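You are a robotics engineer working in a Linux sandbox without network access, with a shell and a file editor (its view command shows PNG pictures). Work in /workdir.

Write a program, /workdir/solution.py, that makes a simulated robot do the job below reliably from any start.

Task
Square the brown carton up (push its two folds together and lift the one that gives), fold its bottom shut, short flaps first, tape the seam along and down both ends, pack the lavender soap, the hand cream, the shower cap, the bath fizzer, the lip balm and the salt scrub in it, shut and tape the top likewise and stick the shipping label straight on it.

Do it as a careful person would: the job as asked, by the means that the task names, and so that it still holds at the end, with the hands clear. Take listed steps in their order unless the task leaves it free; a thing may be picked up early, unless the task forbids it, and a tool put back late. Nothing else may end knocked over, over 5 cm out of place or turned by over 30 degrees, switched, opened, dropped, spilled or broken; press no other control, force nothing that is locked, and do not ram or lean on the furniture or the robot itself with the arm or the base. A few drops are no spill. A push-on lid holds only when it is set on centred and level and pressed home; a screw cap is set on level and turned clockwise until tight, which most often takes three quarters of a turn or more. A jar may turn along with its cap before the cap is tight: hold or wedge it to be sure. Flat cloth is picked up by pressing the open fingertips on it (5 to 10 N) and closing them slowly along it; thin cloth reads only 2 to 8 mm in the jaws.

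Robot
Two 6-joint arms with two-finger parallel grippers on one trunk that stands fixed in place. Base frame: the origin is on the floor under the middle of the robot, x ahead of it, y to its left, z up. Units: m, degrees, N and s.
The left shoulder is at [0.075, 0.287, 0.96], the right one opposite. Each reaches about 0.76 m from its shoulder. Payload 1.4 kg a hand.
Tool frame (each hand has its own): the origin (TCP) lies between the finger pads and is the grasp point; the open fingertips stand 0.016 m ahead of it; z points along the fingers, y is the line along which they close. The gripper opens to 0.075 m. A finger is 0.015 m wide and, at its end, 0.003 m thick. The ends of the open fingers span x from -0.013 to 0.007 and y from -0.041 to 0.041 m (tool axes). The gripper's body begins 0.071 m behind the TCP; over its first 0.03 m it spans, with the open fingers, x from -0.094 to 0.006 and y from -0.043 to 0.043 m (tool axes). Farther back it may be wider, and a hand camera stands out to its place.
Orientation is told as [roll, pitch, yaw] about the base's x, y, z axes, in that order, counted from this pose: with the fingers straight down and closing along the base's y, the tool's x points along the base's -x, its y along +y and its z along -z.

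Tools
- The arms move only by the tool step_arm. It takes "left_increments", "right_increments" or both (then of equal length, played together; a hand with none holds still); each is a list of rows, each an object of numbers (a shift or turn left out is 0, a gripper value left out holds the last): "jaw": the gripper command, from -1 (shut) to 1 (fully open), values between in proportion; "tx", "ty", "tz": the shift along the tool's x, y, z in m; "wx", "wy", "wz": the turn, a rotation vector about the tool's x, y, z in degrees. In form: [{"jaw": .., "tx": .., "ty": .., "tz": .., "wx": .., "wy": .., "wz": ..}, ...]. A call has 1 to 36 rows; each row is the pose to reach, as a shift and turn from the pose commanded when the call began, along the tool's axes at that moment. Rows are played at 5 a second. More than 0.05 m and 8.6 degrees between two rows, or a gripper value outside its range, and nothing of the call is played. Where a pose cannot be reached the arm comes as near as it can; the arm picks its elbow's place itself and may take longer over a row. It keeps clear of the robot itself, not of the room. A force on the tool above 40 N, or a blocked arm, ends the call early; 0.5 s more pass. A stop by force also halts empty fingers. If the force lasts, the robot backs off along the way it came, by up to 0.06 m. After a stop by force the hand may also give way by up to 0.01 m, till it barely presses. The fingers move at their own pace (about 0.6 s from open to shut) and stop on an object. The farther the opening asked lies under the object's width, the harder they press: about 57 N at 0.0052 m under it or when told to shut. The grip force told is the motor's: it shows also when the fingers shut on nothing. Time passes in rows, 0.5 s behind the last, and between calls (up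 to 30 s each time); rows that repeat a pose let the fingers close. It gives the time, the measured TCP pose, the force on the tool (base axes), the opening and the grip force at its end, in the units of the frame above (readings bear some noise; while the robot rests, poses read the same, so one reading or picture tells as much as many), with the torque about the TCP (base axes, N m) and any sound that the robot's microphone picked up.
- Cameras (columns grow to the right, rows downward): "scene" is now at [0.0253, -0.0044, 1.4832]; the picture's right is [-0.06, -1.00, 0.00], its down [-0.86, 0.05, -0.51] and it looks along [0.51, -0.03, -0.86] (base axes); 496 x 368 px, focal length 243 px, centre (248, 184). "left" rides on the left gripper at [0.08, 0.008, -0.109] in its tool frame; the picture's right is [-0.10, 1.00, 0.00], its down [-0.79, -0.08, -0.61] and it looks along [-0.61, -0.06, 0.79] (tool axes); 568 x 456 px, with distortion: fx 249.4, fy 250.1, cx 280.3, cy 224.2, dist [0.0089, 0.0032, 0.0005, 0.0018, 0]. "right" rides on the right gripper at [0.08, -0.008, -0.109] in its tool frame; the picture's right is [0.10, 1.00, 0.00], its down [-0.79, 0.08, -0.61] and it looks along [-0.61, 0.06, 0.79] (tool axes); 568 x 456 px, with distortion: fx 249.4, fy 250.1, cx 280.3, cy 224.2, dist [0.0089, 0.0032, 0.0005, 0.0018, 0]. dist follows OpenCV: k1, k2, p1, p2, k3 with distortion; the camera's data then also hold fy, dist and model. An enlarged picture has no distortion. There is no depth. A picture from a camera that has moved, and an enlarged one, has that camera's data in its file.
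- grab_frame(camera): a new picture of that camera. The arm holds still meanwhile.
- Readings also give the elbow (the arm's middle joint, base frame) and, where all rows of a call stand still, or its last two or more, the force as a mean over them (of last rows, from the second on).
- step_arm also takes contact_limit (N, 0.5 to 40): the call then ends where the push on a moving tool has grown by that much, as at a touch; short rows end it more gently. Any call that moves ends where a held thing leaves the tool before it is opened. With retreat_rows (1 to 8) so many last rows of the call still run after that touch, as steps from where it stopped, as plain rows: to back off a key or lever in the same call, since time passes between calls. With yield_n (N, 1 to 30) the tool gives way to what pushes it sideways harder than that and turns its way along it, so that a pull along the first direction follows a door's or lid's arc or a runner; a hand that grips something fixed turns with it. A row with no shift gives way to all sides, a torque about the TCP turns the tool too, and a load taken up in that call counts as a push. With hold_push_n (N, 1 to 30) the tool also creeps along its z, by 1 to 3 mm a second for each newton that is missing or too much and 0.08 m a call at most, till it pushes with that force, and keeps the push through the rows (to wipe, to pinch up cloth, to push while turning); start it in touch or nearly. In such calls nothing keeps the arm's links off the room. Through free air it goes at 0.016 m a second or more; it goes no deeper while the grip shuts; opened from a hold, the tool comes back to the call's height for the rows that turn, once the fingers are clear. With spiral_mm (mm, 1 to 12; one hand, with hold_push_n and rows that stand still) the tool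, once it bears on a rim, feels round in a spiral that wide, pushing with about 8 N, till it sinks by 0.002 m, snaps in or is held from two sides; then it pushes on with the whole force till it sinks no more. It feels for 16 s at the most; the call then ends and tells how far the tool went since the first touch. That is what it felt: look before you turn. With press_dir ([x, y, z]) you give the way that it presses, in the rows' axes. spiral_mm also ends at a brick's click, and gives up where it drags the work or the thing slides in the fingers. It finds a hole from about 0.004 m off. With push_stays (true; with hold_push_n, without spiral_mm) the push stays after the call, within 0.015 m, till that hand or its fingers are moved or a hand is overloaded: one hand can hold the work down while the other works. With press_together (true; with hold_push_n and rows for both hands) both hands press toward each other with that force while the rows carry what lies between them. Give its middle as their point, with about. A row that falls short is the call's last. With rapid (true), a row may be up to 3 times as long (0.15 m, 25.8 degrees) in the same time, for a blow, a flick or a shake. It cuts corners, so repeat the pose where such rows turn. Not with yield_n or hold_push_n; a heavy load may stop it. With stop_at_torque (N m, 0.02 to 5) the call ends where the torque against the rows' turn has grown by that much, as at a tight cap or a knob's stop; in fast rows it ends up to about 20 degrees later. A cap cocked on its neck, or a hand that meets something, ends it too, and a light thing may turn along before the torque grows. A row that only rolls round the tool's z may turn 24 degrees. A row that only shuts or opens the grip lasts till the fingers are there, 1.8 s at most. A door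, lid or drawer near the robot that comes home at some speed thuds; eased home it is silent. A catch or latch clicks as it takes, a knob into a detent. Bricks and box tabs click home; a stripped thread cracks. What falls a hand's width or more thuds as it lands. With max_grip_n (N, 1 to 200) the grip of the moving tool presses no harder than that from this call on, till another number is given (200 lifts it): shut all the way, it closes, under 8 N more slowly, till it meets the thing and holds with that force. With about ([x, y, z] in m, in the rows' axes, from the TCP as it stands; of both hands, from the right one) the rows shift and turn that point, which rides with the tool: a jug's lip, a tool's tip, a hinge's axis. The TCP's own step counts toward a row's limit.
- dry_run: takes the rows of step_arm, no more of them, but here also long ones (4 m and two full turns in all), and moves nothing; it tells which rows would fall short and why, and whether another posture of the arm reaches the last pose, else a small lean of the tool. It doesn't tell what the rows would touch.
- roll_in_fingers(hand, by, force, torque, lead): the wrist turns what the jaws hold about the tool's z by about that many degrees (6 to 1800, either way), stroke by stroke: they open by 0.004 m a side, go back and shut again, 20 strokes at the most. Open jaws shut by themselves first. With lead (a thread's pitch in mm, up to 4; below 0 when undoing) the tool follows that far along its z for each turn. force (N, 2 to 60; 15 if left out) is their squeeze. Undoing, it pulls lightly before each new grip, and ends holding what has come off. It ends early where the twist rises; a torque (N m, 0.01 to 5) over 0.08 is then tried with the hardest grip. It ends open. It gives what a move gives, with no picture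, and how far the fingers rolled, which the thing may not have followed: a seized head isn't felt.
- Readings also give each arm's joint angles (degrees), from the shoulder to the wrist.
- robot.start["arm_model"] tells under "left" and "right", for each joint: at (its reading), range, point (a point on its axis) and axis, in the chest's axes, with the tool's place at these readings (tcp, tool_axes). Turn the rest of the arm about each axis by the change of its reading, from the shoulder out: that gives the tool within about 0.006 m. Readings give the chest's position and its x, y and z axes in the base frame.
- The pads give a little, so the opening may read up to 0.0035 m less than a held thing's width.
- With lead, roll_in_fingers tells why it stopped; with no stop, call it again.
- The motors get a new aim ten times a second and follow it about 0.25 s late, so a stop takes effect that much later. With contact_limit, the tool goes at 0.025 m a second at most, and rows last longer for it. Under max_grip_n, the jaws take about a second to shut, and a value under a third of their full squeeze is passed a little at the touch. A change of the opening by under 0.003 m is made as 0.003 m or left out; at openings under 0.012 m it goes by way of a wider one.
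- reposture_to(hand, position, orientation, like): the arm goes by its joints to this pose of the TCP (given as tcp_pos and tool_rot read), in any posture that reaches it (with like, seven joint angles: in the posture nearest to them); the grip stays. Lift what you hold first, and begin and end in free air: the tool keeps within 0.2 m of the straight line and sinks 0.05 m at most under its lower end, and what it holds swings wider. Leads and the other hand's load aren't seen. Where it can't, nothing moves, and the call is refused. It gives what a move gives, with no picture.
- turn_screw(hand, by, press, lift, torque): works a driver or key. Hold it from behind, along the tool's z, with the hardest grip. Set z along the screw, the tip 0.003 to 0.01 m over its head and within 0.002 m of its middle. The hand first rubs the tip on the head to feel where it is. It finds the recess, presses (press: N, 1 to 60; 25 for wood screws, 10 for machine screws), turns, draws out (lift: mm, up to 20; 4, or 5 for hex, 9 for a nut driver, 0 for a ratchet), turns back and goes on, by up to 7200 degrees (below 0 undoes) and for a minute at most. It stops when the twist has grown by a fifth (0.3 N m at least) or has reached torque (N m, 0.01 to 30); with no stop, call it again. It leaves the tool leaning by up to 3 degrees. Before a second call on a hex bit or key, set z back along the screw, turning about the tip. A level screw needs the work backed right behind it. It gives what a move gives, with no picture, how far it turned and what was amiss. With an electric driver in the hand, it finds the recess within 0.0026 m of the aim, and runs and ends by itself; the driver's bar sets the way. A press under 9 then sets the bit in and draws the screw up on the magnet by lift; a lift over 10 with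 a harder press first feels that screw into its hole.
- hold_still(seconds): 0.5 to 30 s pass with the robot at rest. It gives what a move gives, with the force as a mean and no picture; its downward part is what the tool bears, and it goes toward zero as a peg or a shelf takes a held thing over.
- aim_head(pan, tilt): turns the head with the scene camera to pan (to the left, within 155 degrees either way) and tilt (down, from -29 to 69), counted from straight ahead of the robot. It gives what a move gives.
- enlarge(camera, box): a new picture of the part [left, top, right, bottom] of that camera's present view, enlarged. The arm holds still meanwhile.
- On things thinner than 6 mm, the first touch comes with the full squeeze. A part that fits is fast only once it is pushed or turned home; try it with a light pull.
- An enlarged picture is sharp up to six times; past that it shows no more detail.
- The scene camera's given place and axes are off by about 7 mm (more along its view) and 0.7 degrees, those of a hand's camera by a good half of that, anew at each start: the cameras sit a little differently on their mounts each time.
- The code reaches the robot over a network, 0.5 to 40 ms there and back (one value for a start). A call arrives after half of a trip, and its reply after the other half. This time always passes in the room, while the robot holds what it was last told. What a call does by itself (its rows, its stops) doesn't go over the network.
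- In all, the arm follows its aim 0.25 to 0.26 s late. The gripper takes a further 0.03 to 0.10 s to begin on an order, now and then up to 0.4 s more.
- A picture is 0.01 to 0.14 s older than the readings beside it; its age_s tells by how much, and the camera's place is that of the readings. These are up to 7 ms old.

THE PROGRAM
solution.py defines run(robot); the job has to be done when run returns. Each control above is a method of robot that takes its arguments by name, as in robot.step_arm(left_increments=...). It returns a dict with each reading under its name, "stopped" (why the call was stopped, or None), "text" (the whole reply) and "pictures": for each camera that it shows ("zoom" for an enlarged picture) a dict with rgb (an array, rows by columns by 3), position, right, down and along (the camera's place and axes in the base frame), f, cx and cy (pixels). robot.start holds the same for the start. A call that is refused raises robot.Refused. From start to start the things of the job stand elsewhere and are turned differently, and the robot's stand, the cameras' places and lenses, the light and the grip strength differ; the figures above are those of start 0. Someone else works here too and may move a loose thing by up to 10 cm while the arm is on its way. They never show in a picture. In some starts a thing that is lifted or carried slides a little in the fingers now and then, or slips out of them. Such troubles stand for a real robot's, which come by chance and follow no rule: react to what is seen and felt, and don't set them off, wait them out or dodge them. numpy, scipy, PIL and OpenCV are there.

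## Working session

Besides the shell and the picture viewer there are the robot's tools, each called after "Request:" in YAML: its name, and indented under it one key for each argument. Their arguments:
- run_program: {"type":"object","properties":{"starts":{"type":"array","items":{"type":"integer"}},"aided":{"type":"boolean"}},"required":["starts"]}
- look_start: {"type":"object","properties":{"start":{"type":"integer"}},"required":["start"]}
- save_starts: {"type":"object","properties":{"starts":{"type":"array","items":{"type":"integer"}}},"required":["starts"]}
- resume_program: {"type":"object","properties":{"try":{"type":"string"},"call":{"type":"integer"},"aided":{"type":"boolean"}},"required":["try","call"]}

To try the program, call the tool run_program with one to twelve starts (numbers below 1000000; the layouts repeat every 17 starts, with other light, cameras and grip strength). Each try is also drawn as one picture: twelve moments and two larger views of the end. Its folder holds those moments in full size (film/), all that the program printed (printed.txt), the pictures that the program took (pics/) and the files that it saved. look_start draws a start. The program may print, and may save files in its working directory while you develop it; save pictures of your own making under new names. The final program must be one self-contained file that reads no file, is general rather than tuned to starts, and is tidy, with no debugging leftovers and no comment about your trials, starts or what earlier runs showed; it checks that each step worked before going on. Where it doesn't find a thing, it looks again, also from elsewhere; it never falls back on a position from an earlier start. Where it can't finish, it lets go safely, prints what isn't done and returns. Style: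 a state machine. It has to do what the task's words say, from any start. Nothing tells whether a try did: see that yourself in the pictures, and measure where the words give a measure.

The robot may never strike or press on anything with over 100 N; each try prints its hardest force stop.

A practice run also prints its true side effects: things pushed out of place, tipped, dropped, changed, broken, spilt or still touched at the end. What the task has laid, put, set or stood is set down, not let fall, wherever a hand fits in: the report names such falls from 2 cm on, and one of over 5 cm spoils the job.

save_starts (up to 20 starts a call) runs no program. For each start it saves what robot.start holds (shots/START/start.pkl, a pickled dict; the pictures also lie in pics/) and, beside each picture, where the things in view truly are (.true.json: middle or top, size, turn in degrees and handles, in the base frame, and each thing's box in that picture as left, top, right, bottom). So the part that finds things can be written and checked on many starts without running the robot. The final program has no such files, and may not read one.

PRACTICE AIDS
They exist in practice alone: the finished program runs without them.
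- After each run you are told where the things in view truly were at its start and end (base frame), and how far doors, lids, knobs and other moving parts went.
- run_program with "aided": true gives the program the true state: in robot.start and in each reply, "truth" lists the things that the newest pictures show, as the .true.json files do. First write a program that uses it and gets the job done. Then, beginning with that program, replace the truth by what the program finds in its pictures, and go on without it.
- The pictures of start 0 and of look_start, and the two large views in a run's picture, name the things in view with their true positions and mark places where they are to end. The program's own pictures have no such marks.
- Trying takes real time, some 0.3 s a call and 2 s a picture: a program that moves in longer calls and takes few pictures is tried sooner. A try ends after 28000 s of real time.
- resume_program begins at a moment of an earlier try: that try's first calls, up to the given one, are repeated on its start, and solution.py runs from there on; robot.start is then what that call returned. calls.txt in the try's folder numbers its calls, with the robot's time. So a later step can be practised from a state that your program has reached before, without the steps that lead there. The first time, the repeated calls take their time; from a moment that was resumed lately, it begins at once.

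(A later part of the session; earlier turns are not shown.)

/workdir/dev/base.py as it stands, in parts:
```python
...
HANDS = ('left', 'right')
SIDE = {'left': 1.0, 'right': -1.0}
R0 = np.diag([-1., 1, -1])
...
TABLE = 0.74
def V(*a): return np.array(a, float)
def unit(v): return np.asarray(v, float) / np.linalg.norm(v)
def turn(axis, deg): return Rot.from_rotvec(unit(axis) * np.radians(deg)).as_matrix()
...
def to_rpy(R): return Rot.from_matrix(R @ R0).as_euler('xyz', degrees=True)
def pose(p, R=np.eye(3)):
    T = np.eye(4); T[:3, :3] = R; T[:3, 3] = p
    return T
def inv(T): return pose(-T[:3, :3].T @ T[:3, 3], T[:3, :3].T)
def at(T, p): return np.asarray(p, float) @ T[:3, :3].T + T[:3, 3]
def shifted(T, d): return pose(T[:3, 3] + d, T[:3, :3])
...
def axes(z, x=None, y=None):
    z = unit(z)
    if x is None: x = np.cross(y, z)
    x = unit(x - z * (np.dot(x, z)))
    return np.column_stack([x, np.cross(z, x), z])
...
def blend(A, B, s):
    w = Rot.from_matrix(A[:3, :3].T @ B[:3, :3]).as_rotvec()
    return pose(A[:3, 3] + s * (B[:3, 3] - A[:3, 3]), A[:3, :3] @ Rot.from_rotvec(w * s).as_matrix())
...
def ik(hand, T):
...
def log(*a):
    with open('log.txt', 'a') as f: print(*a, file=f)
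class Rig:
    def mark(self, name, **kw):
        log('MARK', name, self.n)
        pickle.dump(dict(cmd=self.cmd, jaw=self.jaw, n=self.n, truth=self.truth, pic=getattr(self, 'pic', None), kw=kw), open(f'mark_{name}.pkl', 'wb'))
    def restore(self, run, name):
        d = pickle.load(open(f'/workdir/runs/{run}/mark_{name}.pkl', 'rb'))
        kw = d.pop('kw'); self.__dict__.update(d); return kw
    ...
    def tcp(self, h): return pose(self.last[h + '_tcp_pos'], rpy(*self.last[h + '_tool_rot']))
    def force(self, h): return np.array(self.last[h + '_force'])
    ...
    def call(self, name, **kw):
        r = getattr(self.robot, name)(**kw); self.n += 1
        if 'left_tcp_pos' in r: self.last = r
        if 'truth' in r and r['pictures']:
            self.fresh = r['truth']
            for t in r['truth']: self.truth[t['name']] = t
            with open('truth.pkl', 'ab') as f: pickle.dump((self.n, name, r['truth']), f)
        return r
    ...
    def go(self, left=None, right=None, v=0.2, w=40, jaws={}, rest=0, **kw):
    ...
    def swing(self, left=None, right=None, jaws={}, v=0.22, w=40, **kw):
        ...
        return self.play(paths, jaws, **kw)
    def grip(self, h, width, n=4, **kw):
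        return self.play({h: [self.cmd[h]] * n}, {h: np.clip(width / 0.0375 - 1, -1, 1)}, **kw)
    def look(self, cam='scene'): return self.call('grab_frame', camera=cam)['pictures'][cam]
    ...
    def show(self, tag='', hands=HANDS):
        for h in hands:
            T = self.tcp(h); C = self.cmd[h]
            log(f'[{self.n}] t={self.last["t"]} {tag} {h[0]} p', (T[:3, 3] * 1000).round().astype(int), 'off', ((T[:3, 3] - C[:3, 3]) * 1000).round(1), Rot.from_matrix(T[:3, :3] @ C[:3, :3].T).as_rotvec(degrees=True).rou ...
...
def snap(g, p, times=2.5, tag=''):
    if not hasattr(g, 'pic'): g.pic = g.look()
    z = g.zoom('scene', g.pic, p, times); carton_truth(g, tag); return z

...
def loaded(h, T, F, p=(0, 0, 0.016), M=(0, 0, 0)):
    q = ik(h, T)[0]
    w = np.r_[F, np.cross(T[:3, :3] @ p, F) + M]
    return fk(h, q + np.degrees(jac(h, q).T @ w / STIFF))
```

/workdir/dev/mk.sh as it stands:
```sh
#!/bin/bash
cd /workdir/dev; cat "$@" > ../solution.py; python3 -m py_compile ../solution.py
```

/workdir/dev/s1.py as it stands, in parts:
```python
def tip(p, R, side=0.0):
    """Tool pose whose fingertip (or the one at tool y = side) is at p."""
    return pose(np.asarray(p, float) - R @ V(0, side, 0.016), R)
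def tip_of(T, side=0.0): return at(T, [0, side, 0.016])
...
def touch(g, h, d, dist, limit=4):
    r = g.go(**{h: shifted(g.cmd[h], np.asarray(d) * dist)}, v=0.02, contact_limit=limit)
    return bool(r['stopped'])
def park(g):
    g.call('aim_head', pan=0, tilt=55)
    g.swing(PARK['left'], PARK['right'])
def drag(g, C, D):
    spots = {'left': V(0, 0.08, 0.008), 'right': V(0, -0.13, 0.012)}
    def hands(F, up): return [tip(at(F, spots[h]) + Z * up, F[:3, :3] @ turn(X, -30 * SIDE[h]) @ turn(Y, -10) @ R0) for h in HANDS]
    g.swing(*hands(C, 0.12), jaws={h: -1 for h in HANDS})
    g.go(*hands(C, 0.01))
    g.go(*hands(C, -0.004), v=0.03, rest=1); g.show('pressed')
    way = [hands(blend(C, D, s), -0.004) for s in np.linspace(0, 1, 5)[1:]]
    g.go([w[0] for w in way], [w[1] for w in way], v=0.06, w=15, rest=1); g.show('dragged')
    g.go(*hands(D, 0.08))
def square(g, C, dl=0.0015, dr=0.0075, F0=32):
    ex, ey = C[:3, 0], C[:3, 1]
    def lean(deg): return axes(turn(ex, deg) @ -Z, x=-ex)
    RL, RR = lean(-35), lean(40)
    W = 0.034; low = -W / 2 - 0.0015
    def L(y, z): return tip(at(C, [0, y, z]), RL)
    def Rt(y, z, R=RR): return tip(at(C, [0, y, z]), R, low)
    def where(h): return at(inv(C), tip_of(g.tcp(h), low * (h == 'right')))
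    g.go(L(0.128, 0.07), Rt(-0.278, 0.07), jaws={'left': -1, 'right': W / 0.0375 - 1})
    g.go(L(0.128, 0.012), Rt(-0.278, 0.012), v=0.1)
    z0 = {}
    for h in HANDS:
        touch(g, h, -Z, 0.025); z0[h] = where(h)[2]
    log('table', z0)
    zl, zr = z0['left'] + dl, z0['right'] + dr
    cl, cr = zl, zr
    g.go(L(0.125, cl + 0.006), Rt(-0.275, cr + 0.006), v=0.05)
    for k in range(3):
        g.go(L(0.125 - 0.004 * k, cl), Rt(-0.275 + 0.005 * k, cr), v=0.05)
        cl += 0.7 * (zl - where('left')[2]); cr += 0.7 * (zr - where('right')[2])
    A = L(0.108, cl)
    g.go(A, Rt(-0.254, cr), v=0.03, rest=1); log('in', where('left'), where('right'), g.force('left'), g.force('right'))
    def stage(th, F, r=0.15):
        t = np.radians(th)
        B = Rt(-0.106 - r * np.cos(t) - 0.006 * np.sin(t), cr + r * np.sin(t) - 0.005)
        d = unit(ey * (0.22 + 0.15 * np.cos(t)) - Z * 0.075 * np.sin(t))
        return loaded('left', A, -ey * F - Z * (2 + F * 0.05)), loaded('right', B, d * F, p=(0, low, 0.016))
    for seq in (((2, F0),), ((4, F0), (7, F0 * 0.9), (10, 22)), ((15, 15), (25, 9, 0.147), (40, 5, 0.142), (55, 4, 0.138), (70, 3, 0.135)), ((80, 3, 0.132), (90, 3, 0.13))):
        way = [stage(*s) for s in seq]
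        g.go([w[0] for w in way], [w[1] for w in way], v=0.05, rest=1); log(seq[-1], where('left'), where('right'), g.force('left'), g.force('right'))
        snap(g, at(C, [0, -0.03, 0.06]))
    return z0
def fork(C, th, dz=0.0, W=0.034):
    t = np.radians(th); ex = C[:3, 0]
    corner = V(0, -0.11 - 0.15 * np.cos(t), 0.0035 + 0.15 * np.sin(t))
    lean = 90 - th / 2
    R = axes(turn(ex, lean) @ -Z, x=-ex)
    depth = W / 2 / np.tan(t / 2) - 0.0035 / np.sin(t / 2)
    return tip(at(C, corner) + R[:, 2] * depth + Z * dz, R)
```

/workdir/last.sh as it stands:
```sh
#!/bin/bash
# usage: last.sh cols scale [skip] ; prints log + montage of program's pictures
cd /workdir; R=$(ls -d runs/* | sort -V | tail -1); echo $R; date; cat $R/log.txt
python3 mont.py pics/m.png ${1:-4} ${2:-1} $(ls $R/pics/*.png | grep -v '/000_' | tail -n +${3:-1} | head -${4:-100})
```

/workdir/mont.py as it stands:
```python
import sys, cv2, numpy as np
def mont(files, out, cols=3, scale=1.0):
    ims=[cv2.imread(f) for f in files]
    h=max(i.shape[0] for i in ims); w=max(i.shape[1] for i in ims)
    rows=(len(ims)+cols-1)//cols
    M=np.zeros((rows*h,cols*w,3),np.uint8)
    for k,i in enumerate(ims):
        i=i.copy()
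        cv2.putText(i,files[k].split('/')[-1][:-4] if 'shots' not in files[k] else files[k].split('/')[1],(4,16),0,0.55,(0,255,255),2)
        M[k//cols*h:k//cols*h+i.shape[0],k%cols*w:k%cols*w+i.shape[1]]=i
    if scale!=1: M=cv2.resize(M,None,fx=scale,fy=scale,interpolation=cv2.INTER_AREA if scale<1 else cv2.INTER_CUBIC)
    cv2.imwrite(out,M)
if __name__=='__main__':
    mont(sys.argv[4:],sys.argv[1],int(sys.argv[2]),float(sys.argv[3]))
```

Request:
resume_program:
  try: "015_start11"
  call: 27
  aided: true

```text
start 11: the program ran to its end; ended at 102 s after 23 calls; force stops 0; side effects: none; picture: runs/016_start11/film.png
truly, at the start (base frame, m): lavender soap middle [0.336, -0.424, 0.758], turned -1.0 degrees; brown carton inside top [0.382, 0.14, 0.818], turned -79.0 degrees; hand cream middle [0.356, -0.34, 0.759], turned -7.0 degrees; shower cap middle [0.342, -0.254, 0.757], turned -1.0 degrees; bath fizzer middle [0.457, -0.262, 0.762], turned -7.0 degrees; lip balm middle [0.459, -0.347, 0.754], turned -4.0 degrees; salt scrub middle [0.441, -0.428, 0.762], turned -4.0 degrees; shipping label middle [0.589, 0.221, 0.815], turned -99.0 degrees; brown carton front bottom flap middle [0.339, 0.132, 0.742], turned to 0.0 degrees (shut 90.0, open 0.0); brown carton back bottom flap middle [0.367, -0.015, 0.751], turned to 0.0 degrees (shut 90.0, open 0.0); brown carton left bottom flap middle [0.336, 0.167, 0.748], turned to 0.0 degrees (shut 90.0, open 0.0); brown carton right bottom flap middle [0.377, -0.049, 0.744], turned to -0.0 degrees (shut 90.0, open 0.0); gift tray middle [0.391, -0.342, 0.745], turned -4.0 degrees; brown carton back wall middle [0.454, 0.001, 0.751], turned to 178.0 degrees (shut 90.0, open 0.0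); brown carton left wall middle [0.419, 0.183, 0.748], turned to 2.0 degrees (shut 90.0, open 0.0); brown carton right wall middle [0.461, -0.034, 0.744], turned to 2.0 degrees (shut 90.0, open 0.0)
truly, at the end (base frame, m): brown carton middle [0.385, 0.099, 0.742], turned -86.0 degrees; lavender soap middle [0.336, -0.424, 0.758], turned -1.0 degrees; brown carton inside top [0.341, 0.096, 0.818], turned -86.0 degrees; hand cream middle [0.356, -0.34, 0.759], turned -7.0 degrees; shower cap middle [0.342, -0.254, 0.757], turned -1.0 degrees; bath fizzer middle [0.457, -0.262, 0.762], turned -7.0 degrees; lip balm middle [0.459, -0.347, 0.754], turned -4.0 degrees; salt scrub middle [0.441, -0.428, 0.762], turned -4.0 degrees; shipping label middle [0.589, 0.221, 0.815], turned -99.0 degrees; brown carton back wall middle [0.389, 0.052, 0.888], turned to 108.2 degrees (shut 90.0, open 0.0); brown carton right wall middle [0.396, -0.036, 0.814], turned to 71.8 degrees (shut 90.0, open 0.0); brown carton back top flap middle [0.478, 0.059, 0.888], turned to 0.0 degrees (shut 90.0, open 0.0); brown carton right top flap middle [0.48, -0.029, 0.814], turned to 0.0 degrees (shut 90.0, open 0.0); brown carton back bottom flap middle [0.3, 0.046, 0.888], turned to 0.0 degrees (shut 90.0, open 0.0); brown carton right bottom flap middle [0.311, -0.042, 0.814], turned to 0.0 degrees (shut 90.0, open 0.0); red tape gun middle [0.442, 0.41, 0.769], turned 1.0 degrees
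truly, parts that move: brown carton front bottom flap turns from 90 (shut) to 0 (open) degrees: 0 at the start, 0 to 0 on the way, 0 at the end; brown carton back bottom flap turns from 90 (shut) to 0 (open) degrees: 0 at the start, 0 to 0 on the way, 0 at the end; brown carton left bottom flap turns from 90 (shut) to 0 (open) degrees: 0 at the start, 0 to 0 on the way, 0 at the end; brown carton right bottom flap turns from 90 (shut) to 0 (open) degrees: -0 at the start, -0 to -0 on the way, 0 at the end; brown carton back wall turns from 90 (shut) to 0 (open) degrees: 178 at the start, 45 to 178 on the way, 108.2 at the end; brown carton left wall turns from 90 (shut) to 0 (open) degrees: 2 at the start, 2 to 135 on the way, 71.8 at the end; brown carton right wall turns from 90 (shut) to 0 (open) degrees: 2 at the start, 2 to 135 on the way, 71.8 at the end; brown carton back top flap turns from 90 (shut) to 0 (open) degrees: 0 at the start, 0 to 0 on the way, 0 at the end
```

```bash
cd /workdir; ./last.sh 5 0.6 1
```

```text
runs/016_start11
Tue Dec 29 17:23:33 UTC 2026
[28] t=37.4 103 r p [404  81 917] off [-0.9  6.4 14.5] [3.8 1.3 0.4] F [-2.3 -5.1 10.7] w 0.0335
    :[0.397, 0.153, 0.744]y-84t1 bT=0.0 bw=78.1 lB=0.0 lT=4.5 lw=101.9 rB=-0.0 rT=-0.0 rw=101.9
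[32] t=42.4 128 r p [398 140 886] off [0.3 8.2 2.6] [ 1.9  0.9 -0.4] F [0.6 0.7 2. ] w 0.0338
    :[0.398, 0.134, 0.742]y-84t0 bB=0.0 bT=0.0 bw=48.2 fB=0.0 inside:[0.354, 0.129, 0.818]y-84t rB=-0.0 rT=-0.0 rw=131.8
[35] t=77.0 70 r p [412   5 917] off [-2.3  8.6 20.5] [5.3 2.2 0.7] F [ 2.6 -0.5 11.5] w 0.0332
    bB=0.0 bT=0.0 bw=95.2 inside:[0.355, 0.125, 0.818]y-84t lw=84.8 rB=0.0 rT=0.0 rw=84.8
[37] t=81.0 128 r p [401 144 894] off [ 3.4 12.3 12.5] [ 3.9 -0.4  0.2] F [-1.7 -1.1  9.1] w 0.0335
    :[0.4, 0.127, 0.742]y-84t0 bB=0.0 bT=0.0 bw=45.0 fB=0.0 inside:[0.355, 0.122, 0.818]y-84t rB=0.0 rT=0.0 rw=135.0
[39] t=85.1 70 r p [420   6 919] off [ 5.  10.1 22.7] [5.9 0.  0.4] F [ 4.2 -1.4 13.4] w 0.0332
    bB=0.0 bT=0.0 bw=99.0 inside:[0.355, 0.122, 0.818]y-83t lw=81.0 rB=0.0 rT=0.0 rw=81.0
[41] t=89.1 128 r p [405 146 894] off [ 7.  14.4 12.9] [ 4.4 -1.5  0.1] F [-0.5 -2.   8.1] w 0.0335
    :[0.394, 0.116, 0.742]y-84t0 bB=0.0 bT=0.0 bw=45.0 fT=0.1 inside:[0.35, 0.112, 0.818]y-84t rB=0.0 rT=0.0 rw=135.0
[43] t=93.2 70 r p [420   6 919] off [ 5.2  9.5 22.3] [ 5.9 -0.2  0.2] F [ 5.1 -1.4 12.5] w 0.0332
    bB=0.0 bT=0.0 bw=100.5 fT=0.1 inside:[0.349, 0.109, 0.818]y-84t lw=79.5 rB=0.0 rw=79.5
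[45] t=97.2 128 r p [405 145 892] off [ 7.1 13.2 11. ] [ 4.3 -1.3  0.2] F [-2.  -2.1  7.9] w 0.0335
    :[0.388, 0.101, 0.742]y-85t0 bB=0.0 bT=0.0 bw=45.0 fT=0.1 inside:[0.343, 0.097, 0.818]y-85t rB=0.0 rT=0.0 rw=135.0
[47] t=101.3 70 r p [419   5 918] off [ 4.8  8.5 21.6] [ 5.6 -0.1  0.2] F [ 4.5 -1.4 12.7] w 0.0332
    bB=0.0 bT=0.0 bw=102.0 fT=0.1 inside:[0.343, 0.095, 0.818]y-85t lw=78.0 rB=0.0 rw=78.0
    :[0.385, 0.099, 0.742]y-86t0 bB=0.0 bT=0.0 bw=108.2 inside:[0.341, 0.096, 0.818]y-86t lw=71.8 rB=0.0 rw=71.8
MARK sq 50
```

```bash
cd /workdir/dev; cat >> base.py <<'EOF'
def hull(width):
    pts = [(x, s * (width / 2 + t), z) for s in (-1, 1) for z, back, thick in
           ((0.016, -0.008, 0.003), (0.003, -0.014, 0.006), (-0.01, -0.022, 0.009), (-0.03, -0.048, 0.015), (-0.045, -0.074, 0.02), (-0.06, -0.1, 0.024))
           for x in np.linspace(back, 0.006, 4) for t in (0, thick)]
    pts += [(x, y, z) for x in np.linspace(-0.094, 0.006, 5) for y in (-0.043, 0, 0.043) for z in (-0.071, -0.09)]
    pts += [(-0.044 + 0.033 * np.cos(a), 0.033 * np.sin(a), z) for a in np.arange(8) * np.pi / 4 for z in (-0.12, -0.16, -0.2)]
    pts += [(0.088 + x, y, -0.12 + z) for x in (-0.014, 0.014) for y in (-0.02, 0.02) for z in (-0.014, 0.014)]
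    pts += [(x, 0, -0.13) for x in (0.0, 0.025, 0.05)]
    return np.array(pts)
EOF
cat > /tmp/v.py <<'EOF'
exec(open('/workdir/dev/tools.py').read()); exec(open('/workdir/dev/s1.py').read())
for xc,yc in ((0.32,0.1),(0.42,0.05),(0.45,0.15)):
  print(xc,yc)
  for al in (25,35,45,55):
    for cam in (1,-1):
      row=''
      for ph in range(-100,61,10):
        r=[];lo=[]
        for h in HANDS:
          s=SIDE[h]; R=turn(Y,ph)@axes([0,-s*np.cos(np.radians(al)),-np.sin(np.radians(al))],x=Z*cam)
          for zc in (0.078,0.16):
            T=tip([xc,yc+s*0.114,TABLE+zc],R); r.append(ik(h,T)[1]); lo.append(at(T,hull(0.06))[:,2].min()-TABLE)
        row+=' %4d/%-3d'%(min(r),min(lo)*1000)
      print(al,cam,row)
print(list(range(-100,61,10)))
EOF
python3 /tmp/v.py
```

```text
0.32 0.1
25 1   -84/18   -38/23   -30/14   -22/7    -13/1     -4/0      1/-1    -2/0     -7/4    -11/11   -14/19   -18/11   -20/4    -23/0    -24/-1   -24/0    -21/1  
25 -1   -65/3    -69/24   -44/29   -34/36   -29/40   -24/36   -19/33   -14/32    -9/32    -5/34     0/37     2/34     3/32    -3/32    -9/33   -15/36   -22/40 
35 1   -78/16   -48/23   -36/18   -25/14   -13/12     0/11     2/13     0/17    -4/23    -6/30    -8/39   -10/30   -10/23   -10/17    -8/13    -6/11   -12/12 
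35 -1   -89/3    -81/24   -60/31   -28/40   -11/46     3/49     7/53     8/56    10/58    11/61    13/64    15/61     8/58     0/56    -8/53   -15/49   -23/46 
45 1   -79/14   -60/23   -40/21   -26/21   -10/22     5/25     1/30    -1/36    -3/43    -5/51    -6/61    -6/51    -5/43    -4/36    -1/30    -8/25   -15/22 
45 -1   -87/3    -91/24   -87/33   -66/44   -20/47    -4/49     3/53    13/57    22/62    23/68    24/73    20/68    10/62     1/57    -7/53   -16/49   -25/47 
55 1   -84/13   -72/23   -54/25   -27/28    -3/33     2/39     0/47    -3/55    -5/62    -6/67    -6/73    -5/67    -3/62    -1/55    -2/47   -11/39   -18/33 
55 -1  -162/4   -158/24  -162/35   -85/45   -46/47    -7/50     1/54    11/58    21/63    31/68    31/74    21/68    11/63     1/58    -8/54   -18/50   -27/47 
0.42 0.05
25 1   -33/18   -17/23    -7/14     2/7     13/1     17/0     14/-1    12/0     11/4      9/11     9/19     8/11     8/4      4/0     -4/-1   -12/0    -20/1  
25 -1   -51/3    -38/24   -24/29   -11/36     2/40    18/36    21/33    22/32    22/32    22/34    23/37    20/34     8/32    -4/32   -16/33   -28/36   -42/40 
35 1   -39/16   -25/23   -13/18     0/14    12/12    17/11    15/13    13/17    12/23    11/30    11/39    11/30    12/23     3/17    -7/13   -17/11   -26/12 
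35 -1   -56/3    -46/24   -30/31   -11/40     5/46    20/49    26/53    31/56    31/58    31/61    31/64    21/61     8/58    -5/56   -19/53   -36/49   -52/46 
45 1   -46/14   -33/23   -18/21    -4/21    11/22    16/25    14/30    13/36    12/43    11/51    11/61    11/51    12/43     0/36   -11/30   -22/25   -34/22 
45 -1   -60/3    -51/24   -36/33   -15/44     9/47    17/49    24/53    33/57    37/62    36/68    34/73    20/68     6/62    -8/57   -25/53   -45/49   -52/47 
55 1   -52/13   -41/23   -25/25    -5/28    12/33    14/39    12/47    11/55    10/62     9/67    10/73    10/67     9/62    -3/55   -16/47   -30/39   -47/33 
55 -1   -62/4    -53/24   -38/35   -16/45    10/47    16/50    23/54    33/58    41/63    41/68    32/74    18/68     3/63   -12/58   -38/54   -45/50   -63/47 
0.45 0.15
25 1   -64/18    -5/23     2/14     6/7     10/1      7/0      2/-1    -2/0     -6/4    -10/11   -14/19   -18/11   -21/4    -23/0    -27/-1   -35/0    -42/1  
25 -1   -78/3    -25/24   -19/29   -29/36   -29/40   -26/36   -23/33   -18/32   -14/32   -10/34    -5/37   -12/34   -22/32   -35/32   -51/33   -55/36   -59/40 
35 1   -40/16   -12/23     0/18     8/14    13/12     8/11     4/13     0/17    -2/23    -5/30    -7/39    -9/30   -10/23   -19/17   -30/13   -41/11   -56/12 
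35 -1   -55/3    -32/24    -6/31     5/40     2/46     0/49     0/53     0/56     2/58     4/61     6/64    -4/61   -17/58   -34/56   -47/53   -52/49   -57/46 
45 1   -40/14   -19/23    -3/21     8/21    12/22     8/25     4/30     1/36    -1/43    -3/51    -4/61    -5/51    -7/43   -20/36   -34/30   -50/25   -55/22 
45 -1   -56/3    -40/24   -18/33     8/44    15/47    13/49    12/53    12/57    13/62    14/68    14/73     0/68   -14/62   -39/57   -45/53   -68/49   -93/47 
55 1   -44/13   -27/23    -5/25    10/28    11/33     7/39     3/47     0/55    -1/62    -2/67    -3/73    -3/67    -7/62   -22/55   -43/47   -49/39   -55/33 
55 -1   -59/4    -46/24   -27/35    -1/45    17/47    21/50    21/54    21/58    21/63    21/68    18/74     3/68   -12/63   -43/58   -72/54   -99/50  -123/47 
[-100, -90, -80, -70, -60, -50, -40, -30, -20, -10, 0, 10, 20, 30, 40, 50, 60]
```

```bash
cd /workdir/dev; cat > /tmp/v.py <<'EOF'
exec(open('/workdir/dev/tools.py').read()); exec(open('/workdir/dev/s1.py').read())
for xc,yc in ((0.34,0.03),(0.38,0.0),(0.38,0.06),(0.42,0.03),(0.46,0.03)):
  print(xc,yc)
  for cam in (1,-1):
    for zc in (0.078,0.125,0.16):
      row=''
      for ph in range(-90,51,10):
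        best=(-999,0)
        for al in range(15,66,5):
          r=[];lo=[]
          for h in HANDS:
            s=SIDE[h]; R=turn(Y,ph)@axes([0,-s*np.cos(np.radians(al)),-np.sin(np.radians(al))],x=Z*cam)
            T=tip([xc,yc+s*0.114,TABLE+zc],R); r.append(ik(h,T)[1]); P=at(T,hull(0.06)); lo.append(P[:,2].min()-TABLE); 
            if (s*(P[:,1]-yc)).min()<0.105: r.append(-500)
          if min(lo)>0.015: best=max(best,(min(r),al))
        row+=' %4d/%-2d'%best
      print('%2d %.3f'%(cam,zc),row)
print(' '*8,''.join(' %4d   '%p for p in range(-90,51,10)))
EOF
python3 /tmp/v.py
```

```text
0.34 0.03
 1 0.078   -29/15  -32/30  -26/40   -9/40   10/45   15/40   15/35   14/35   13/30   13/35   13/35   14/35   15/35   17/40    9/40
 1 0.125   -22/15  -13/15   -3/15    7/20   18/25   17/30   15/30   14/30   13/30   13/35   13/35   14/35   15/35   16/30   10/20
 1 0.160   -15/15   -5/15    4/15   17/25   18/25   17/30   15/30   14/30   13/30   13/35   13/35   14/35   15/35   12/20    5/15
-1 0.078   -55/15  -45/15  -35/15  -19/35    1/35   12/20   16/20   23/40   32/40   38/40   37/40   35/40   27/35   17/25    6/15
-1 0.125   -49/15  -36/15  -22/15    0/30   10/15   12/20   19/40   28/40   37/40   38/40   37/40   30/35   19/30    9/20    0/15
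-1 0.160   -40/15  -23/15   -3/30    7/15   10/15   15/40   24/40   33/40   40/40   38/40   33/40   24/30   13/25    3/20   -5/15
0.38 0.0
 1 0.078   -20/15  -19/30  -11/40    6/40   22/40   23/40   24/35   24/35   25/30   25/30   25/30   24/35   25/35   17/40    5/40
 1 0.125   -13/15    0/15   12/15   23/25   26/30   26/30   25/30   25/30   25/30   25/30   25/30   26/30   26/30   19/25   13/15
 1 0.160    -7/15    6/15   17/20   24/30   26/30   26/30   25/30   25/30   25/30   25/30   25/30   26/30   22/25   16/20    9/15
-1 0.078   -42/15  -31/15  -17/15   -1/15   15/15   21/20   25/25   32/40   42/40   39/40   37/40   35/40   27/35   18/25   10/15
-1 0.125   -35/15  -21/15   -5/15   12/15   16/20   21/20   27/40   37/40   42/40   39/40   37/40   30/35   22/30   14/20    4/15
-1 0.160   -26/15  -10/15    7/15   16/15   18/20   23/40   32/40   41/40   42/40   39/40   36/40   26/30   18/25   11/15    0/15
0.38 0.06
 1 0.078   -18/15  -20/30  -12/40    3/50   14/40   12/40   10/35    8/40    7/40    7/40    7/45    8/45   10/50    8/40   -1/40
 1 0.125   -12/15   -4/15    2/15   16/45   14/30   12/35   10/35    8/40    7/40    7/40    7/45    8/45   10/45    4/30   -1/20
 1 0.160    -6/15    1/15   10/45   17/30   14/30   12/35   10/35    8/40    7/40    7/40    7/45    8/45    7/35    0/25   -6/20
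-1 0.078   -41/15  -30/15  -21/15    0/40   11/30   20/30   26/35   32/40   32/40   32/40   31/40   27/40   14/35    2/30   -8/20
-1 0.125   -34/15  -21/15   -6/35    9/30   17/25   22/30   28/40   32/40   32/40   32/40   31/40   18/40    6/35   -4/25  -14/20
-1 0.160   -26/15  -11/15    5/30   14/25   18/25   24/35   32/40   32/40   32/40   32/40   23/40   11/35    0/30  -10/25  -19/20
0.42 0.03
 1 0.078   -10/15  -10/30   -2/40   13/40   19/40   18/40   18/35   17/35   16/30   16/35   16/35   17/35   18/35    4/40   -7/40
 1 0.125    -4/15    4/15   13/20   22/30   20/30   19/30   18/30   17/30   16/30   16/35   16/35   17/35   15/20    6/15   -2/15
 1 0.160     0/15    8/20   18/30   22/30   20/30   19/30   18/30   17/30   16/30   16/35   16/35   17/35   10/20    1/15   -6/15
-1 0.078   -31/15  -20/15   -9/15    7/40   22/30   28/30   34/35   39/40   39/40   38/40   37/40   27/35   14/20    1/20  -10/15
-1 0.125   -24/15  -12/15    1/40   17/30   24/25   29/30   36/40   39/40   39/40   38/40   32/35   20/25    7/20   -4/15  -16/15
-1 0.160   -16/15   -3/15   12/35   21/25   25/30   31/35   38/40   39/40   39/40   38/40   27/30   14/25    1/20   -9/15  -20/15
0.46 0.03
 1 0.078    -2/15   -1/30    6/40   21/40   20/40   19/40   19/35   18/35   17/30   17/35   17/35   18/35   10/35   -5/40  -21/40
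 1 0.125     2/15   10/20   18/25   22/30   21/30   20/30   19/30   18/30   17/30   17/35   17/35   18/30    7/20   -1/15  -10/15
 1 0.160     7/15   13/25   24/30   22/30   21/30   20/30   19/30   18/30   17/30   17/35   17/35   13/20    3/20   -5/15  -14/15
-1 0.078   -21/15  -10/15    0/15   15/40   30/30   35/35   37/40   38/40   38/40   37/40   34/40   20/25    5/20  -10/20  -26/15
-1 0.125   -14/15   -2/15    9/40   25/30   31/30   36/40   37/40   38/40   38/40   37/40   27/30   13/25   -1/20  -15/15  -30/15
-1 0.160    -8/15    4/15   19/40   28/30   32/35   36/40   37/40   38/40   38/40   34/40   21/25    7/20   -6/20  -20/15  -35/15
           -90     -80     -70     -60     -50     -40     -30     -20     -10       0      10      20      30      40      50   
```

```bash
cd /workdir/dev; cat >> s1.py <<'EOF'
def clasp(M, phase, off=0.0, force=0.0, slope=33):
    """Both tools with their open fingertips on the end walls of a carton whose middle is the frame M."""
    out = []
    for h in HANDS:
        s = SIDE[h]
        R = M[:3, :3] @ turn(Y, phase) @ axes([0, -s * np.cos(np.radians(slope)), -np.sin(np.radians(slope))], x=Z)
        T = tip(at(M, [0, s * (0.1155 + off), 0]), R)
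        out.append(loaded(h, T, -s * force * M[:3, 1]) if force else T)
    return out
def both(g, way, **kw): return g.go([w[0] for w in way], [w[1] for w in way], **kw)
def quarter(g, A, B, sense=1, F=8):
    p0, p1 = (-55, 35)[::sense]
    g.swing(*clasp(shifted(A, Z * 0.08), p0, 0.05), jaws={h: 0.6 for h in HANDS})
    both(g, [clasp(A, p0, 0.03)], v=0.15)
    both(g, [clasp(A, p0, 0.0), clasp(A, p0, 0.0, F)], v=0.04, rest=1); g.show('clasp'); snap(g, A[:3, 3])
    way = []
    for s in np.linspace(0, 1, 10):
        M = blend(A, B, s); M[2, 3] = TABLE + 0.165
        way.append(clasp(M, p0 + (p1 - p0) * s, 0, F))
    both(g, way, v=0.1, w=30, rest=1); g.show('turned'); snap(g, B[:3, 3])
    both(g, [clasp(B, p1, 0, F)], v=0.04, rest=1); g.show('down'); snap(g, B[:3, 3])
    both(g, [clasp(B, p1, 0.0), clasp(B, p1, 0.04)], v=0.05); snap(g, B[:3, 3])
EOF
cat > e12.py <<'EOF'
def run(robot):
    g=Rig(robot); kw=g.restore('015_start11','sq')
    A=pose([0.4015,0.117,TABLE+0.077],turn(Z,7)); B=pose([0.38,0.02,TABLE+0.126])
    quarter(g,A,B); g.mark('stood')
EOF
./mk.sh base.py s1.py e12.py
```

```text
(no output)
```

Request:
resume_program:
  try: "015_start11"
  call: 38
  aided: true

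```text
start 11: the program ran to its end; ended at 62 s after 10 calls; force stops 0; side effects: pc carton back is still touched; picture: runs/017_start11/film.png
truly, at the start (base frame, m): lavender soap middle [0.336, -0.424, 0.758], turned -1.0 degrees; brown carton inside top [0.382, 0.14, 0.818], turned -79.0 degrees; hand cream middle [0.356, -0.34, 0.759], turned -7.0 degrees; shower cap middle [0.342, -0.254, 0.757], turned -1.0 degrees; bath fizzer middle [0.457, -0.262, 0.762], turned -7.0 degrees; lip balm middle [0.459, -0.347, 0.754], turned -4.0 degrees; salt scrub middle [0.441, -0.428, 0.762], turned -4.0 degrees; shipping label middle [0.589, 0.221, 0.815], turned -99.0 degrees; brown carton front bottom flap middle [0.339, 0.132, 0.742], turned to 0.0 degrees (shut 90.0, open 0.0); brown carton back bottom flap middle [0.367, -0.015, 0.751], turned to 0.0 degrees (shut 90.0, open 0.0); brown carton left bottom flap middle [0.336, 0.167, 0.748], turned to 0.0 degrees (shut 90.0, open 0.0); brown carton right bottom flap middle [0.377, -0.049, 0.744], turned to -0.0 degrees (shut 90.0, open 0.0); gift tray middle [0.391, -0.342, 0.745], turned -4.0 degrees; brown carton back wall middle [0.454, 0.001, 0.751], turned to 178.0 degrees (shut 90.0, open 0.0); brown carton left wall middle [0.419, 0.183, 0.748], turned to 2.0 degrees (shut 90.0, open 0.0); brown carton right wall middle [0.461, -0.034, 0.744], turned to 2.0 degrees (shut 90.0, open 0.0)
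truly, at the end (base frame, m): brown carton middle [0.386, 0.176, 0.742], turned -74.0 degrees; lavender soap middle [0.336, -0.424, 0.758], turned -1.0 degrees; brown carton inside top [0.343, 0.164, 0.818], turned -74.0 degrees; hand cream middle [0.356, -0.34, 0.759], turned -7.0 degrees; shower cap middle [0.342, -0.254, 0.757], turned -1.0 degrees; bath fizzer middle [0.457, -0.262, 0.762], turned -7.0 degrees; salt scrub middle [0.441, -0.428, 0.762], turned -4.0 degrees; shipping label middle [0.589, 0.221, 0.815], turned -99.0 degrees; brown carton left wall middle [0.372, 0.226, 0.791], turned to 38.1 degrees (shut 90.0, open 0.0); brown carton left top flap middle [0.454, 0.249, 0.791], turned to 1.2 degrees (shut 90.0, open 0.0); brown carton back wall middle [0.417, 0.062, 0.838], turned to 141.9 degrees (shut 90.0, open 0.0); brown carton left bottom flap middle [0.29, 0.204, 0.791], turned to 0.0 degrees (shut 90.0, open 0.0); brown carton back top flap middle [0.503, 0.086, 0.838], turned to 0.0 degrees (shut 90.0, open 0.0); brown carton front top flap middle [0.471, 0.2, 0.742], turned to 0.1 degrees (shut 90.0, open 0.0); brown carton back bottom flap middle [0.332, 0.039, 0.838], turned to 0.0 degrees (shut 90.0, open 0.0); brown carton front bottom flap middle [0.3, 0.152, 0.742], turned to 0.0 degrees (shut 90.0, open 0.0)
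truly, parts that move: brown carton front bottom flap turns from 90 (shut) to 0 (open) degrees: 0 at the start, 0 to 0 on the way, 0 at the end; brown carton back bottom flap turns from 90 (shut) to 0 (open) degrees: 0 at the start, 0 to 0 on the way, 0 at the end; brown carton left bottom flap turns from 90 (shut) to 0 (open) degrees: 0 at the start, 0 to 0 on the way, 0 at the end; brown carton right bottom flap turns from 90 (shut) to 0 (open) degrees: -0 at the start, -0 to -0 on the way, -0 at the end; brown carton back wall turns from 90 (shut) to 0 (open) degrees: 178 at the start, 45 to 178 on the way, 141.9 at the end; brown carton left wall turns from 90 (shut) to 0 (open) degrees: 2 at the start, 2 to 135 on the way, 38.1 at the end; brown carton right wall turns from 90 (shut) to 0 (open) degrees: 2 at the start, 2 to 135 on the way, 38.1 at the end; brown carton left top flap turns from 90 (shut) to 0 (open) degrees: 0 at the start, 0 to 4.8 on the way, 1.2 at the end
```

```bash
cd /workdir; ./last.sh 4 0.75 1
```

```text
runs/017_start11
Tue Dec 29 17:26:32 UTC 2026
[41] t=53.3 clasp l p [376 235 821] off [ 1.8 -4.9 -4.3] [ 0.1 -2.4 -0.4] F [0.4 1.8 2.3] w 0.0599
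[41] t=53.3 clasp r p [408 -26 823] off [  4.1 -18.1  -2.5] [ 3.9  1.1 -1.3] F [ 1.5 -1.1  0.8] w 0.0599
    :[0.403, 0.119, 0.754]y-75t7 bB=0.0 bT=0.0 bw=112.2 fB=0.0 lB=0.0 lT=1.2 lw=67.9 rB=-0.0 rT=-0.0 rw=67.8
[43] t=58.7 turned l p [386 141 909] off [-0.7 -4.2 -7.1] [-0.6 -0.7 -0.1] F [-2.2 -0.1  0.9] w 0.0602
[43] t=58.7 turned r p [ 390 -128  909] off [  4.  -23.2  -6.9] [ 4.7  0.5 -0.3] F [-2.3  1.5  0.8] w 0.0599
    :[0.394, 0.136, 0.742]y-78t0 bB=0.0 bT=0.0 bw=123.7 fB=0.0 lB=0.0 lT=1.2 lw=56.3 rB=-0.0 rT=-0.0 rw=56.3
[45] t=60.4 down l p [386 139 872] off [-0.5 -5.6 -4.5] [-1.  -0.3  0.2] F [ 0.  -1.5  1.4] w 0.0599
[45] t=60.4 down r p [ 389 -126  871] off [  2.3 -21.1  -6.2] [ 4.7  0.6 -0.1] F [-0.6  0.3  0.9] w 0.0599
    :[0.388, 0.165, 0.742]y-75t0 bB=0.0 bT=0.0 bw=143.3 fB=0.0 inside:[0.344, 0.154, 0.818]y-75t lB=0.0 lT=1.2 lw=36.7 rB=-0.0 rw=36.7
    :[0.386, 0.176, 0.742]y-74t0 bB=0.0 bT=0.0 bw=141.9 fB=0.0 inside:[0.343, 0.164, 0.818]y-74t lB=0.0 lT=1.2 lw=38.1 rB=-0.0 rT=-0.0 rw=38.1
MARK stood 48
```

View /workdir/pics/m.png

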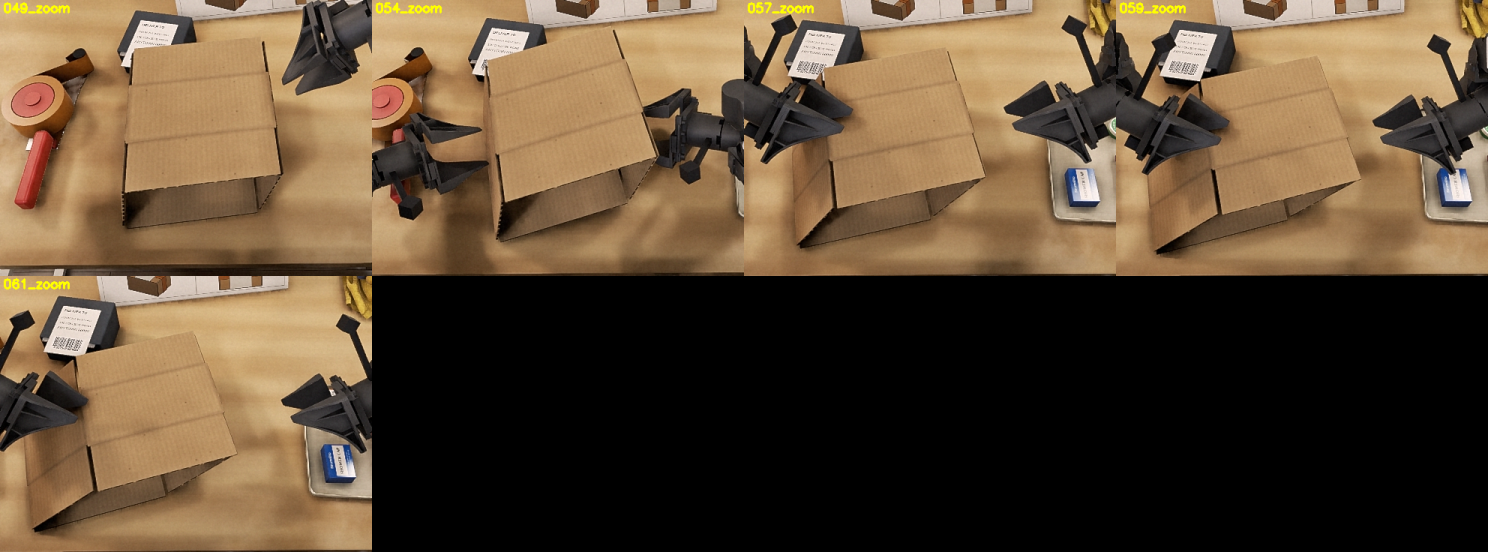

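```bash
cd /workdir/dev
python3 - <<'EOF'
s=open('base.py').read()
s=s.replace("    def grip(self","""    def sync(self, h):
        T = self.cmd[h]
        r = self.call('reposture_to', hand=h, position=T[:3, 3].tolist(), orientation=to_rpy(T[:3, :3]).tolist(), like=list(self.last[h + '_joint angles']))
    def grip(self""")
open('base.py','w').write(s)
s=open('s1.py').read()
a=s.index('def drag'); b=s.index('def fork')
s=s[:a]+'''def drag(g, C, D):
    spots = {'left': V(0, 0.08, 0.008), 'right': V(0, -0.13, 0.012)}
    def hands(F, up): return [tip(at(F, spots[h]) + Z * up, F[:3, :3] @ turn(X, -30 * SIDE[h]) @ turn(Y, -10) @ R0) for h in HANDS]
    g.swing(*hands(C, 0.12), jaws={h: -1 for h in HANDS})
    g.go(*hands(C, 0.012))
    drop = {}
    for h, T in zip(HANDS, hands(C, 0)):
        touch(g, h, -Z, 0.025, 3); drop[h] = g.tcp(h)[:3, 3] - T[:3, 3]
    g.show('pressed')
    pull = [unit(b[:3, 3] - a[:3, 3] + 1e-9) for a, b in zip(hands(C, 0), hands(D, 0))]
    way = [[loaded(h, shifted(T, drop[h]), 3 * d - 6 * Z) for h, T, d in zip(HANDS, hands(blend(C, D, s), 0), pull)] for s in np.linspace(0, 1, 5)]
    both(g, way, v=0.06, w=15, rest=1); g.show('dragged')
    g.go(*[shifted(T, drop[h]) for h, T in zip(HANDS, hands(D, 0.004))], v=0.03)
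    g.go(*hands(D, 0.08))
def square(g, C, shift, dl=0.0015, dr=0.0075, F0=32):
    ex, ey = C[:3, 0], C[:3, 1]
    def lean(deg): return axes(turn(ex, deg) @ -Z, x=-ex)
    RL, RR = lean(-35), lean(40)
    W = 0.034; low = -W / 2 - 0.0015
    def L(y, z): return tip(at(C, [0, y, z]), RL)
    def Rt(y, z, R=RR): return tip(at(C, [0, y, z]), R, low)
    def where(h): return at(inv(C), tip_of(g.tcp(h), low * (h == 'right')))
    g.go(L(0.128, 0.07), Rt(-0.278, 0.07), jaws={'left': -1, 'right': W / 0.0375 - 1})
    g.go(L(0.128, 0.012), Rt(-0.278, 0.012), v=0.1)
    z0 = {}
    for h in HANDS:
        touch(g, h, -Z, 0.025); z0[h] = where(h)[2]
    log('table', z0)
    zl, zr = z0['left'] + dl, z0['right'] + dr
    cl, cr = zl, zr
    g.go(L(0.125, cl + 0.006), Rt(-0.275, cr + 0.006), v=0.05)
    for k in range(3):
        g.go(L(0.125 - 0.004 * k, cl), Rt(-0.275 + 0.005 * k, cr), v=0.05)
        cl += 0.7 * (zl - where('left')[2]); cr += 0.7 * (zr - where('right')[2])
    g.go(L(0.108, cl), Rt(-0.254, cr), v=0.03, rest=1); log('in', where('left'), where('right'), g.force('left'), g.force('right'))
    def stage(th, F, N=0, part=0, rise=0):
        t = np.radians(th); y = shift * part
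        A = L(0.11 + y, cl + 0.002 * (part > 0))
        B = Rt(y - 0.11 - 0.15 * np.cos(t) + 0.003, cr + 0.15 * np.sin(t) - 0.005 + rise, lean(min(40, 85 - th * 0.42)))
        return loaded('left', A, -ey * F - Z * F * 0.08), loaded('right', B, ey * F - Z * N, p=(0, low, 0.016))
    for seq in (((2, F0),), ((4, F0), (7, F0 * 0.9), (10, 22)), ((15, 15), (25, 9, 2), (40, 6, 3, 0.1), (55, 4, 3, 0.4), (70, 3, 3, 0.8)), ((80, 3, 5, 1), (90, 3, 7, 1), (102, 2, 8, 1))):
        both(g, [stage(*s) for s in seq], v=0.05, rest=1); log(seq[-1], where('left'), where('right'), g.force('left'), g.force('right'))
        snap(g, at(C, [0, -0.03, 0.06]))
    g.go([shifted(g.cmd['left'], ey * 0.05 + Z * 0.03), shifted(g.cmd['left'], ey * 0.12 + Z * 0.15)], v=0.12)
    for seq in (((110, 1, 8, 1), (122, 0, 8, 1), (135, 0, 8, 1)), ((122, 0, 4, 1), (110, 1, 4, 1), (100, 1, 4, 1), (88, 0, 2, 1), (78, 0, 0, 1, 0.006))):
        g.go(None, [stage(*s)[1] for s in seq], v=0.06, rest=1); log(seq[-1], where('right'), g.force('right'))
        snap(g, at(C, [0, -0.03, 0.06]))
    g.go(None, shifted(g.cmd['right'], Z * 0.04 - ey * 0.06)); snap(g, at(C, [0, -0.03, 0.06]))
def true_frame(g):
    i = g.truth['brown carton inside']; C = pose([*i['top'][:2], TABLE], turn(Z, i['yaw'] + 90))
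    return shifted(C, C[:3, 0] * 0.0445)
def true_middle(g):
    seen = {t['name'][13:]: t for t in g.fresh if t['name'].startswith('brown carton')}
    w = seen['back wall']; ex = -np.array(w['axis']); ex *= np.sign(ex[0]); th = np.radians(180 - w['now'])
    R = axes(Z, x=ex)
    return pose(np.array(w['centre']) + R @ V(0, 0.075 * np.cos(th), -0.075 * np.sin(th) - 0.00175), R)
'''+s[s.index('def clasp'):]
open('s1.py','w').write(s)
EOF
cat > e10.py <<'EOF'
def run(robot):
    g=Rig(robot); park(g); g.pic=g.look()
    C=pose([0.426,0.149,TABLE],turn(Z,11)); D=pose([0.36,0.135,TABLE])
    drag(g,C,D); snap(g,D[:3,3]); g.mark('dragged')
    C=true_frame(g); log(C[:3,3], to_rpy(C[:3,:3]@R0))
    square(g,C,-0.07); g.mark('sq')
    A=true_middle(g); log(A)
    g.show('before sync'); g.sync('left'); g.sync('right'); g.show('after')
    quarter(g,A,pose([0.38,0.02,TABLE+0.126])); g.mark('stood')
EOF
./mk.sh base.py s1.py e10.py
```

```text
(no output)
```

Request:
run_program:
  starts: [11]
  aided: true

```text
start 11: the program ran to its end; ended at 64 s after 47 calls; force stops 4, the hardest at 52 N; side effects: none; picture: runs/018_start11/film.png
truly, at the start (base frame, m): lavender soap middle [0.336, -0.424, 0.758], turned -1.0 degrees; brown carton inside top [0.382, 0.14, 0.818], turned -79.0 degrees; hand cream middle [0.356, -0.34, 0.759], turned -7.0 degrees; shower cap middle [0.342, -0.254, 0.757], turned -1.0 degrees; bath fizzer middle [0.457, -0.262, 0.762], turned -7.0 degrees; lip balm middle [0.459, -0.347, 0.754], turned -4.0 degrees; salt scrub middle [0.441, -0.428, 0.762], turned -4.0 degrees; shipping label middle [0.589, 0.221, 0.815], turned -99.0 degrees; brown carton front bottom flap middle [0.339, 0.132, 0.742], turned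 to 0.0 degrees (shut 90.0, open 0.0); brown carton back bottom flap middle [0.367, -0.015, 0.751], turned to 0.0 degrees (shut 90.0, open 0.0); brown carton left bottom flap middle [0.336, 0.167, 0.748], turned to 0.0 degrees (shut 90.0, open 0.0); brown carton right bottom flap middle [0.377, -0.049, 0.744], turned to -0.0 degrees (shut 90.0, open 0.0); gift tray middle [0.391, -0.342, 0.745], turned -4.0 degrees; brown carton back wall middle [0.454, 0.001, 0.751], turned to 178.0 degrees (shut 90.0, open 0.0); brown carton left wall middle [0.419, 0.183, 0.748], turned to 2.0 degrees (shut 90.0, open 0.0); brown carton right wall middle [0.461, -0.034, 0.744], turned to 2.0 degrees (shut 90.0, open 0.0)
truly, at the end (base frame, m): lavender soap middle [0.352, -0.399, 0.758], turned -3.0 degrees; brown carton inside top [0.323, 0.126, 0.818], turned -88.0 degrees; hand cream middle [0.376, -0.316, 0.759], turned -9.0 degrees; shower cap middle [0.367, -0.231, 0.757], turned -6.0 degrees; bath fizzer middle [0.48, -0.242, 0.762], turned -9.0 degrees; lip balm middle [0.478, -0.328, 0.754], turned -6.0 degrees; salt scrub middle [0.457, -0.407, 0.762], turned -6.0 degrees; shipping label middle [0.589, 0.221, 0.815], turned -99.0 degrees; brown carton left wall middle [0.367, 0.162, 0.748], turned to 2.0 degrees (shut 90.0, open 0.0); brown carton left top flap middle [0.452, 0.164, 0.748], turned to 0.1 degrees (shut 90.0, open 0.0); brown carton front top flap middle [0.457, 0.129, 0.742], turned to 0.3 degrees (shut 90.0, open 0.0); brown carton right wall middle [0.373, -0.058, 0.744], turned to 2.0 degrees (shut 90.0, open 0.0); brown carton left bottom flap middle [0.282, 0.16, 0.748], turned to 0.1 degrees (shut 90.0, open 0.0); brown carton right top flap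 middle [0.458, -0.056, 0.745], turned to 0.3 degrees (shut 90.0, open 0.0); brown carton back wall middle [0.372, -0.023, 0.751], turned to 178.0 degrees (shut 90.0, open 0.0); brown carton front bottom flap middle [0.279, 0.124, 0.742], turned to 0.2 degrees (shut 90.0, open 0.0)
truly, parts that move: brown carton front bottom flap turns from 90 (shut) to 0 (open) degrees: 0 at the start, 0 to 0.2 on the way, 0.2 at the end; brown carton back bottom flap turns from 90 (shut) to 0 (open) degrees: 0 at the start, -0.3 to 0 on the way, -0.3 at the end; brown carton left bottom flap turns from 90 (shut) to 0 (open) degrees: 0 at the start, 0 to 0.1 on the way, 0.1 at the end; brown carton right bottom flap turns from 90 (shut) to 0 (open) degrees: -0 at the start, -0 to 0.3 on the way, 0.3 at the end; brown carton back wall turns from 90 (shut) to 0 (open) degrees: 178 at the start, 170.2 to 178 on the way, 178 at the end; brown carton left wall turns from 90 (shut) to 0 (open) degrees: 2 at the start, 2 to 9.8 on the way, 2 at the end; brown carton right wall turns from 90 (shut) to 0 (open) degrees: 2 at the start, 2 to 9.8 on the way, 2 at the end; brown carton back top flap turns from 90 (shut) to 0 (open) degrees: 0 at the start, -0.3 to 0 on the way, -0.3 at the end
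```

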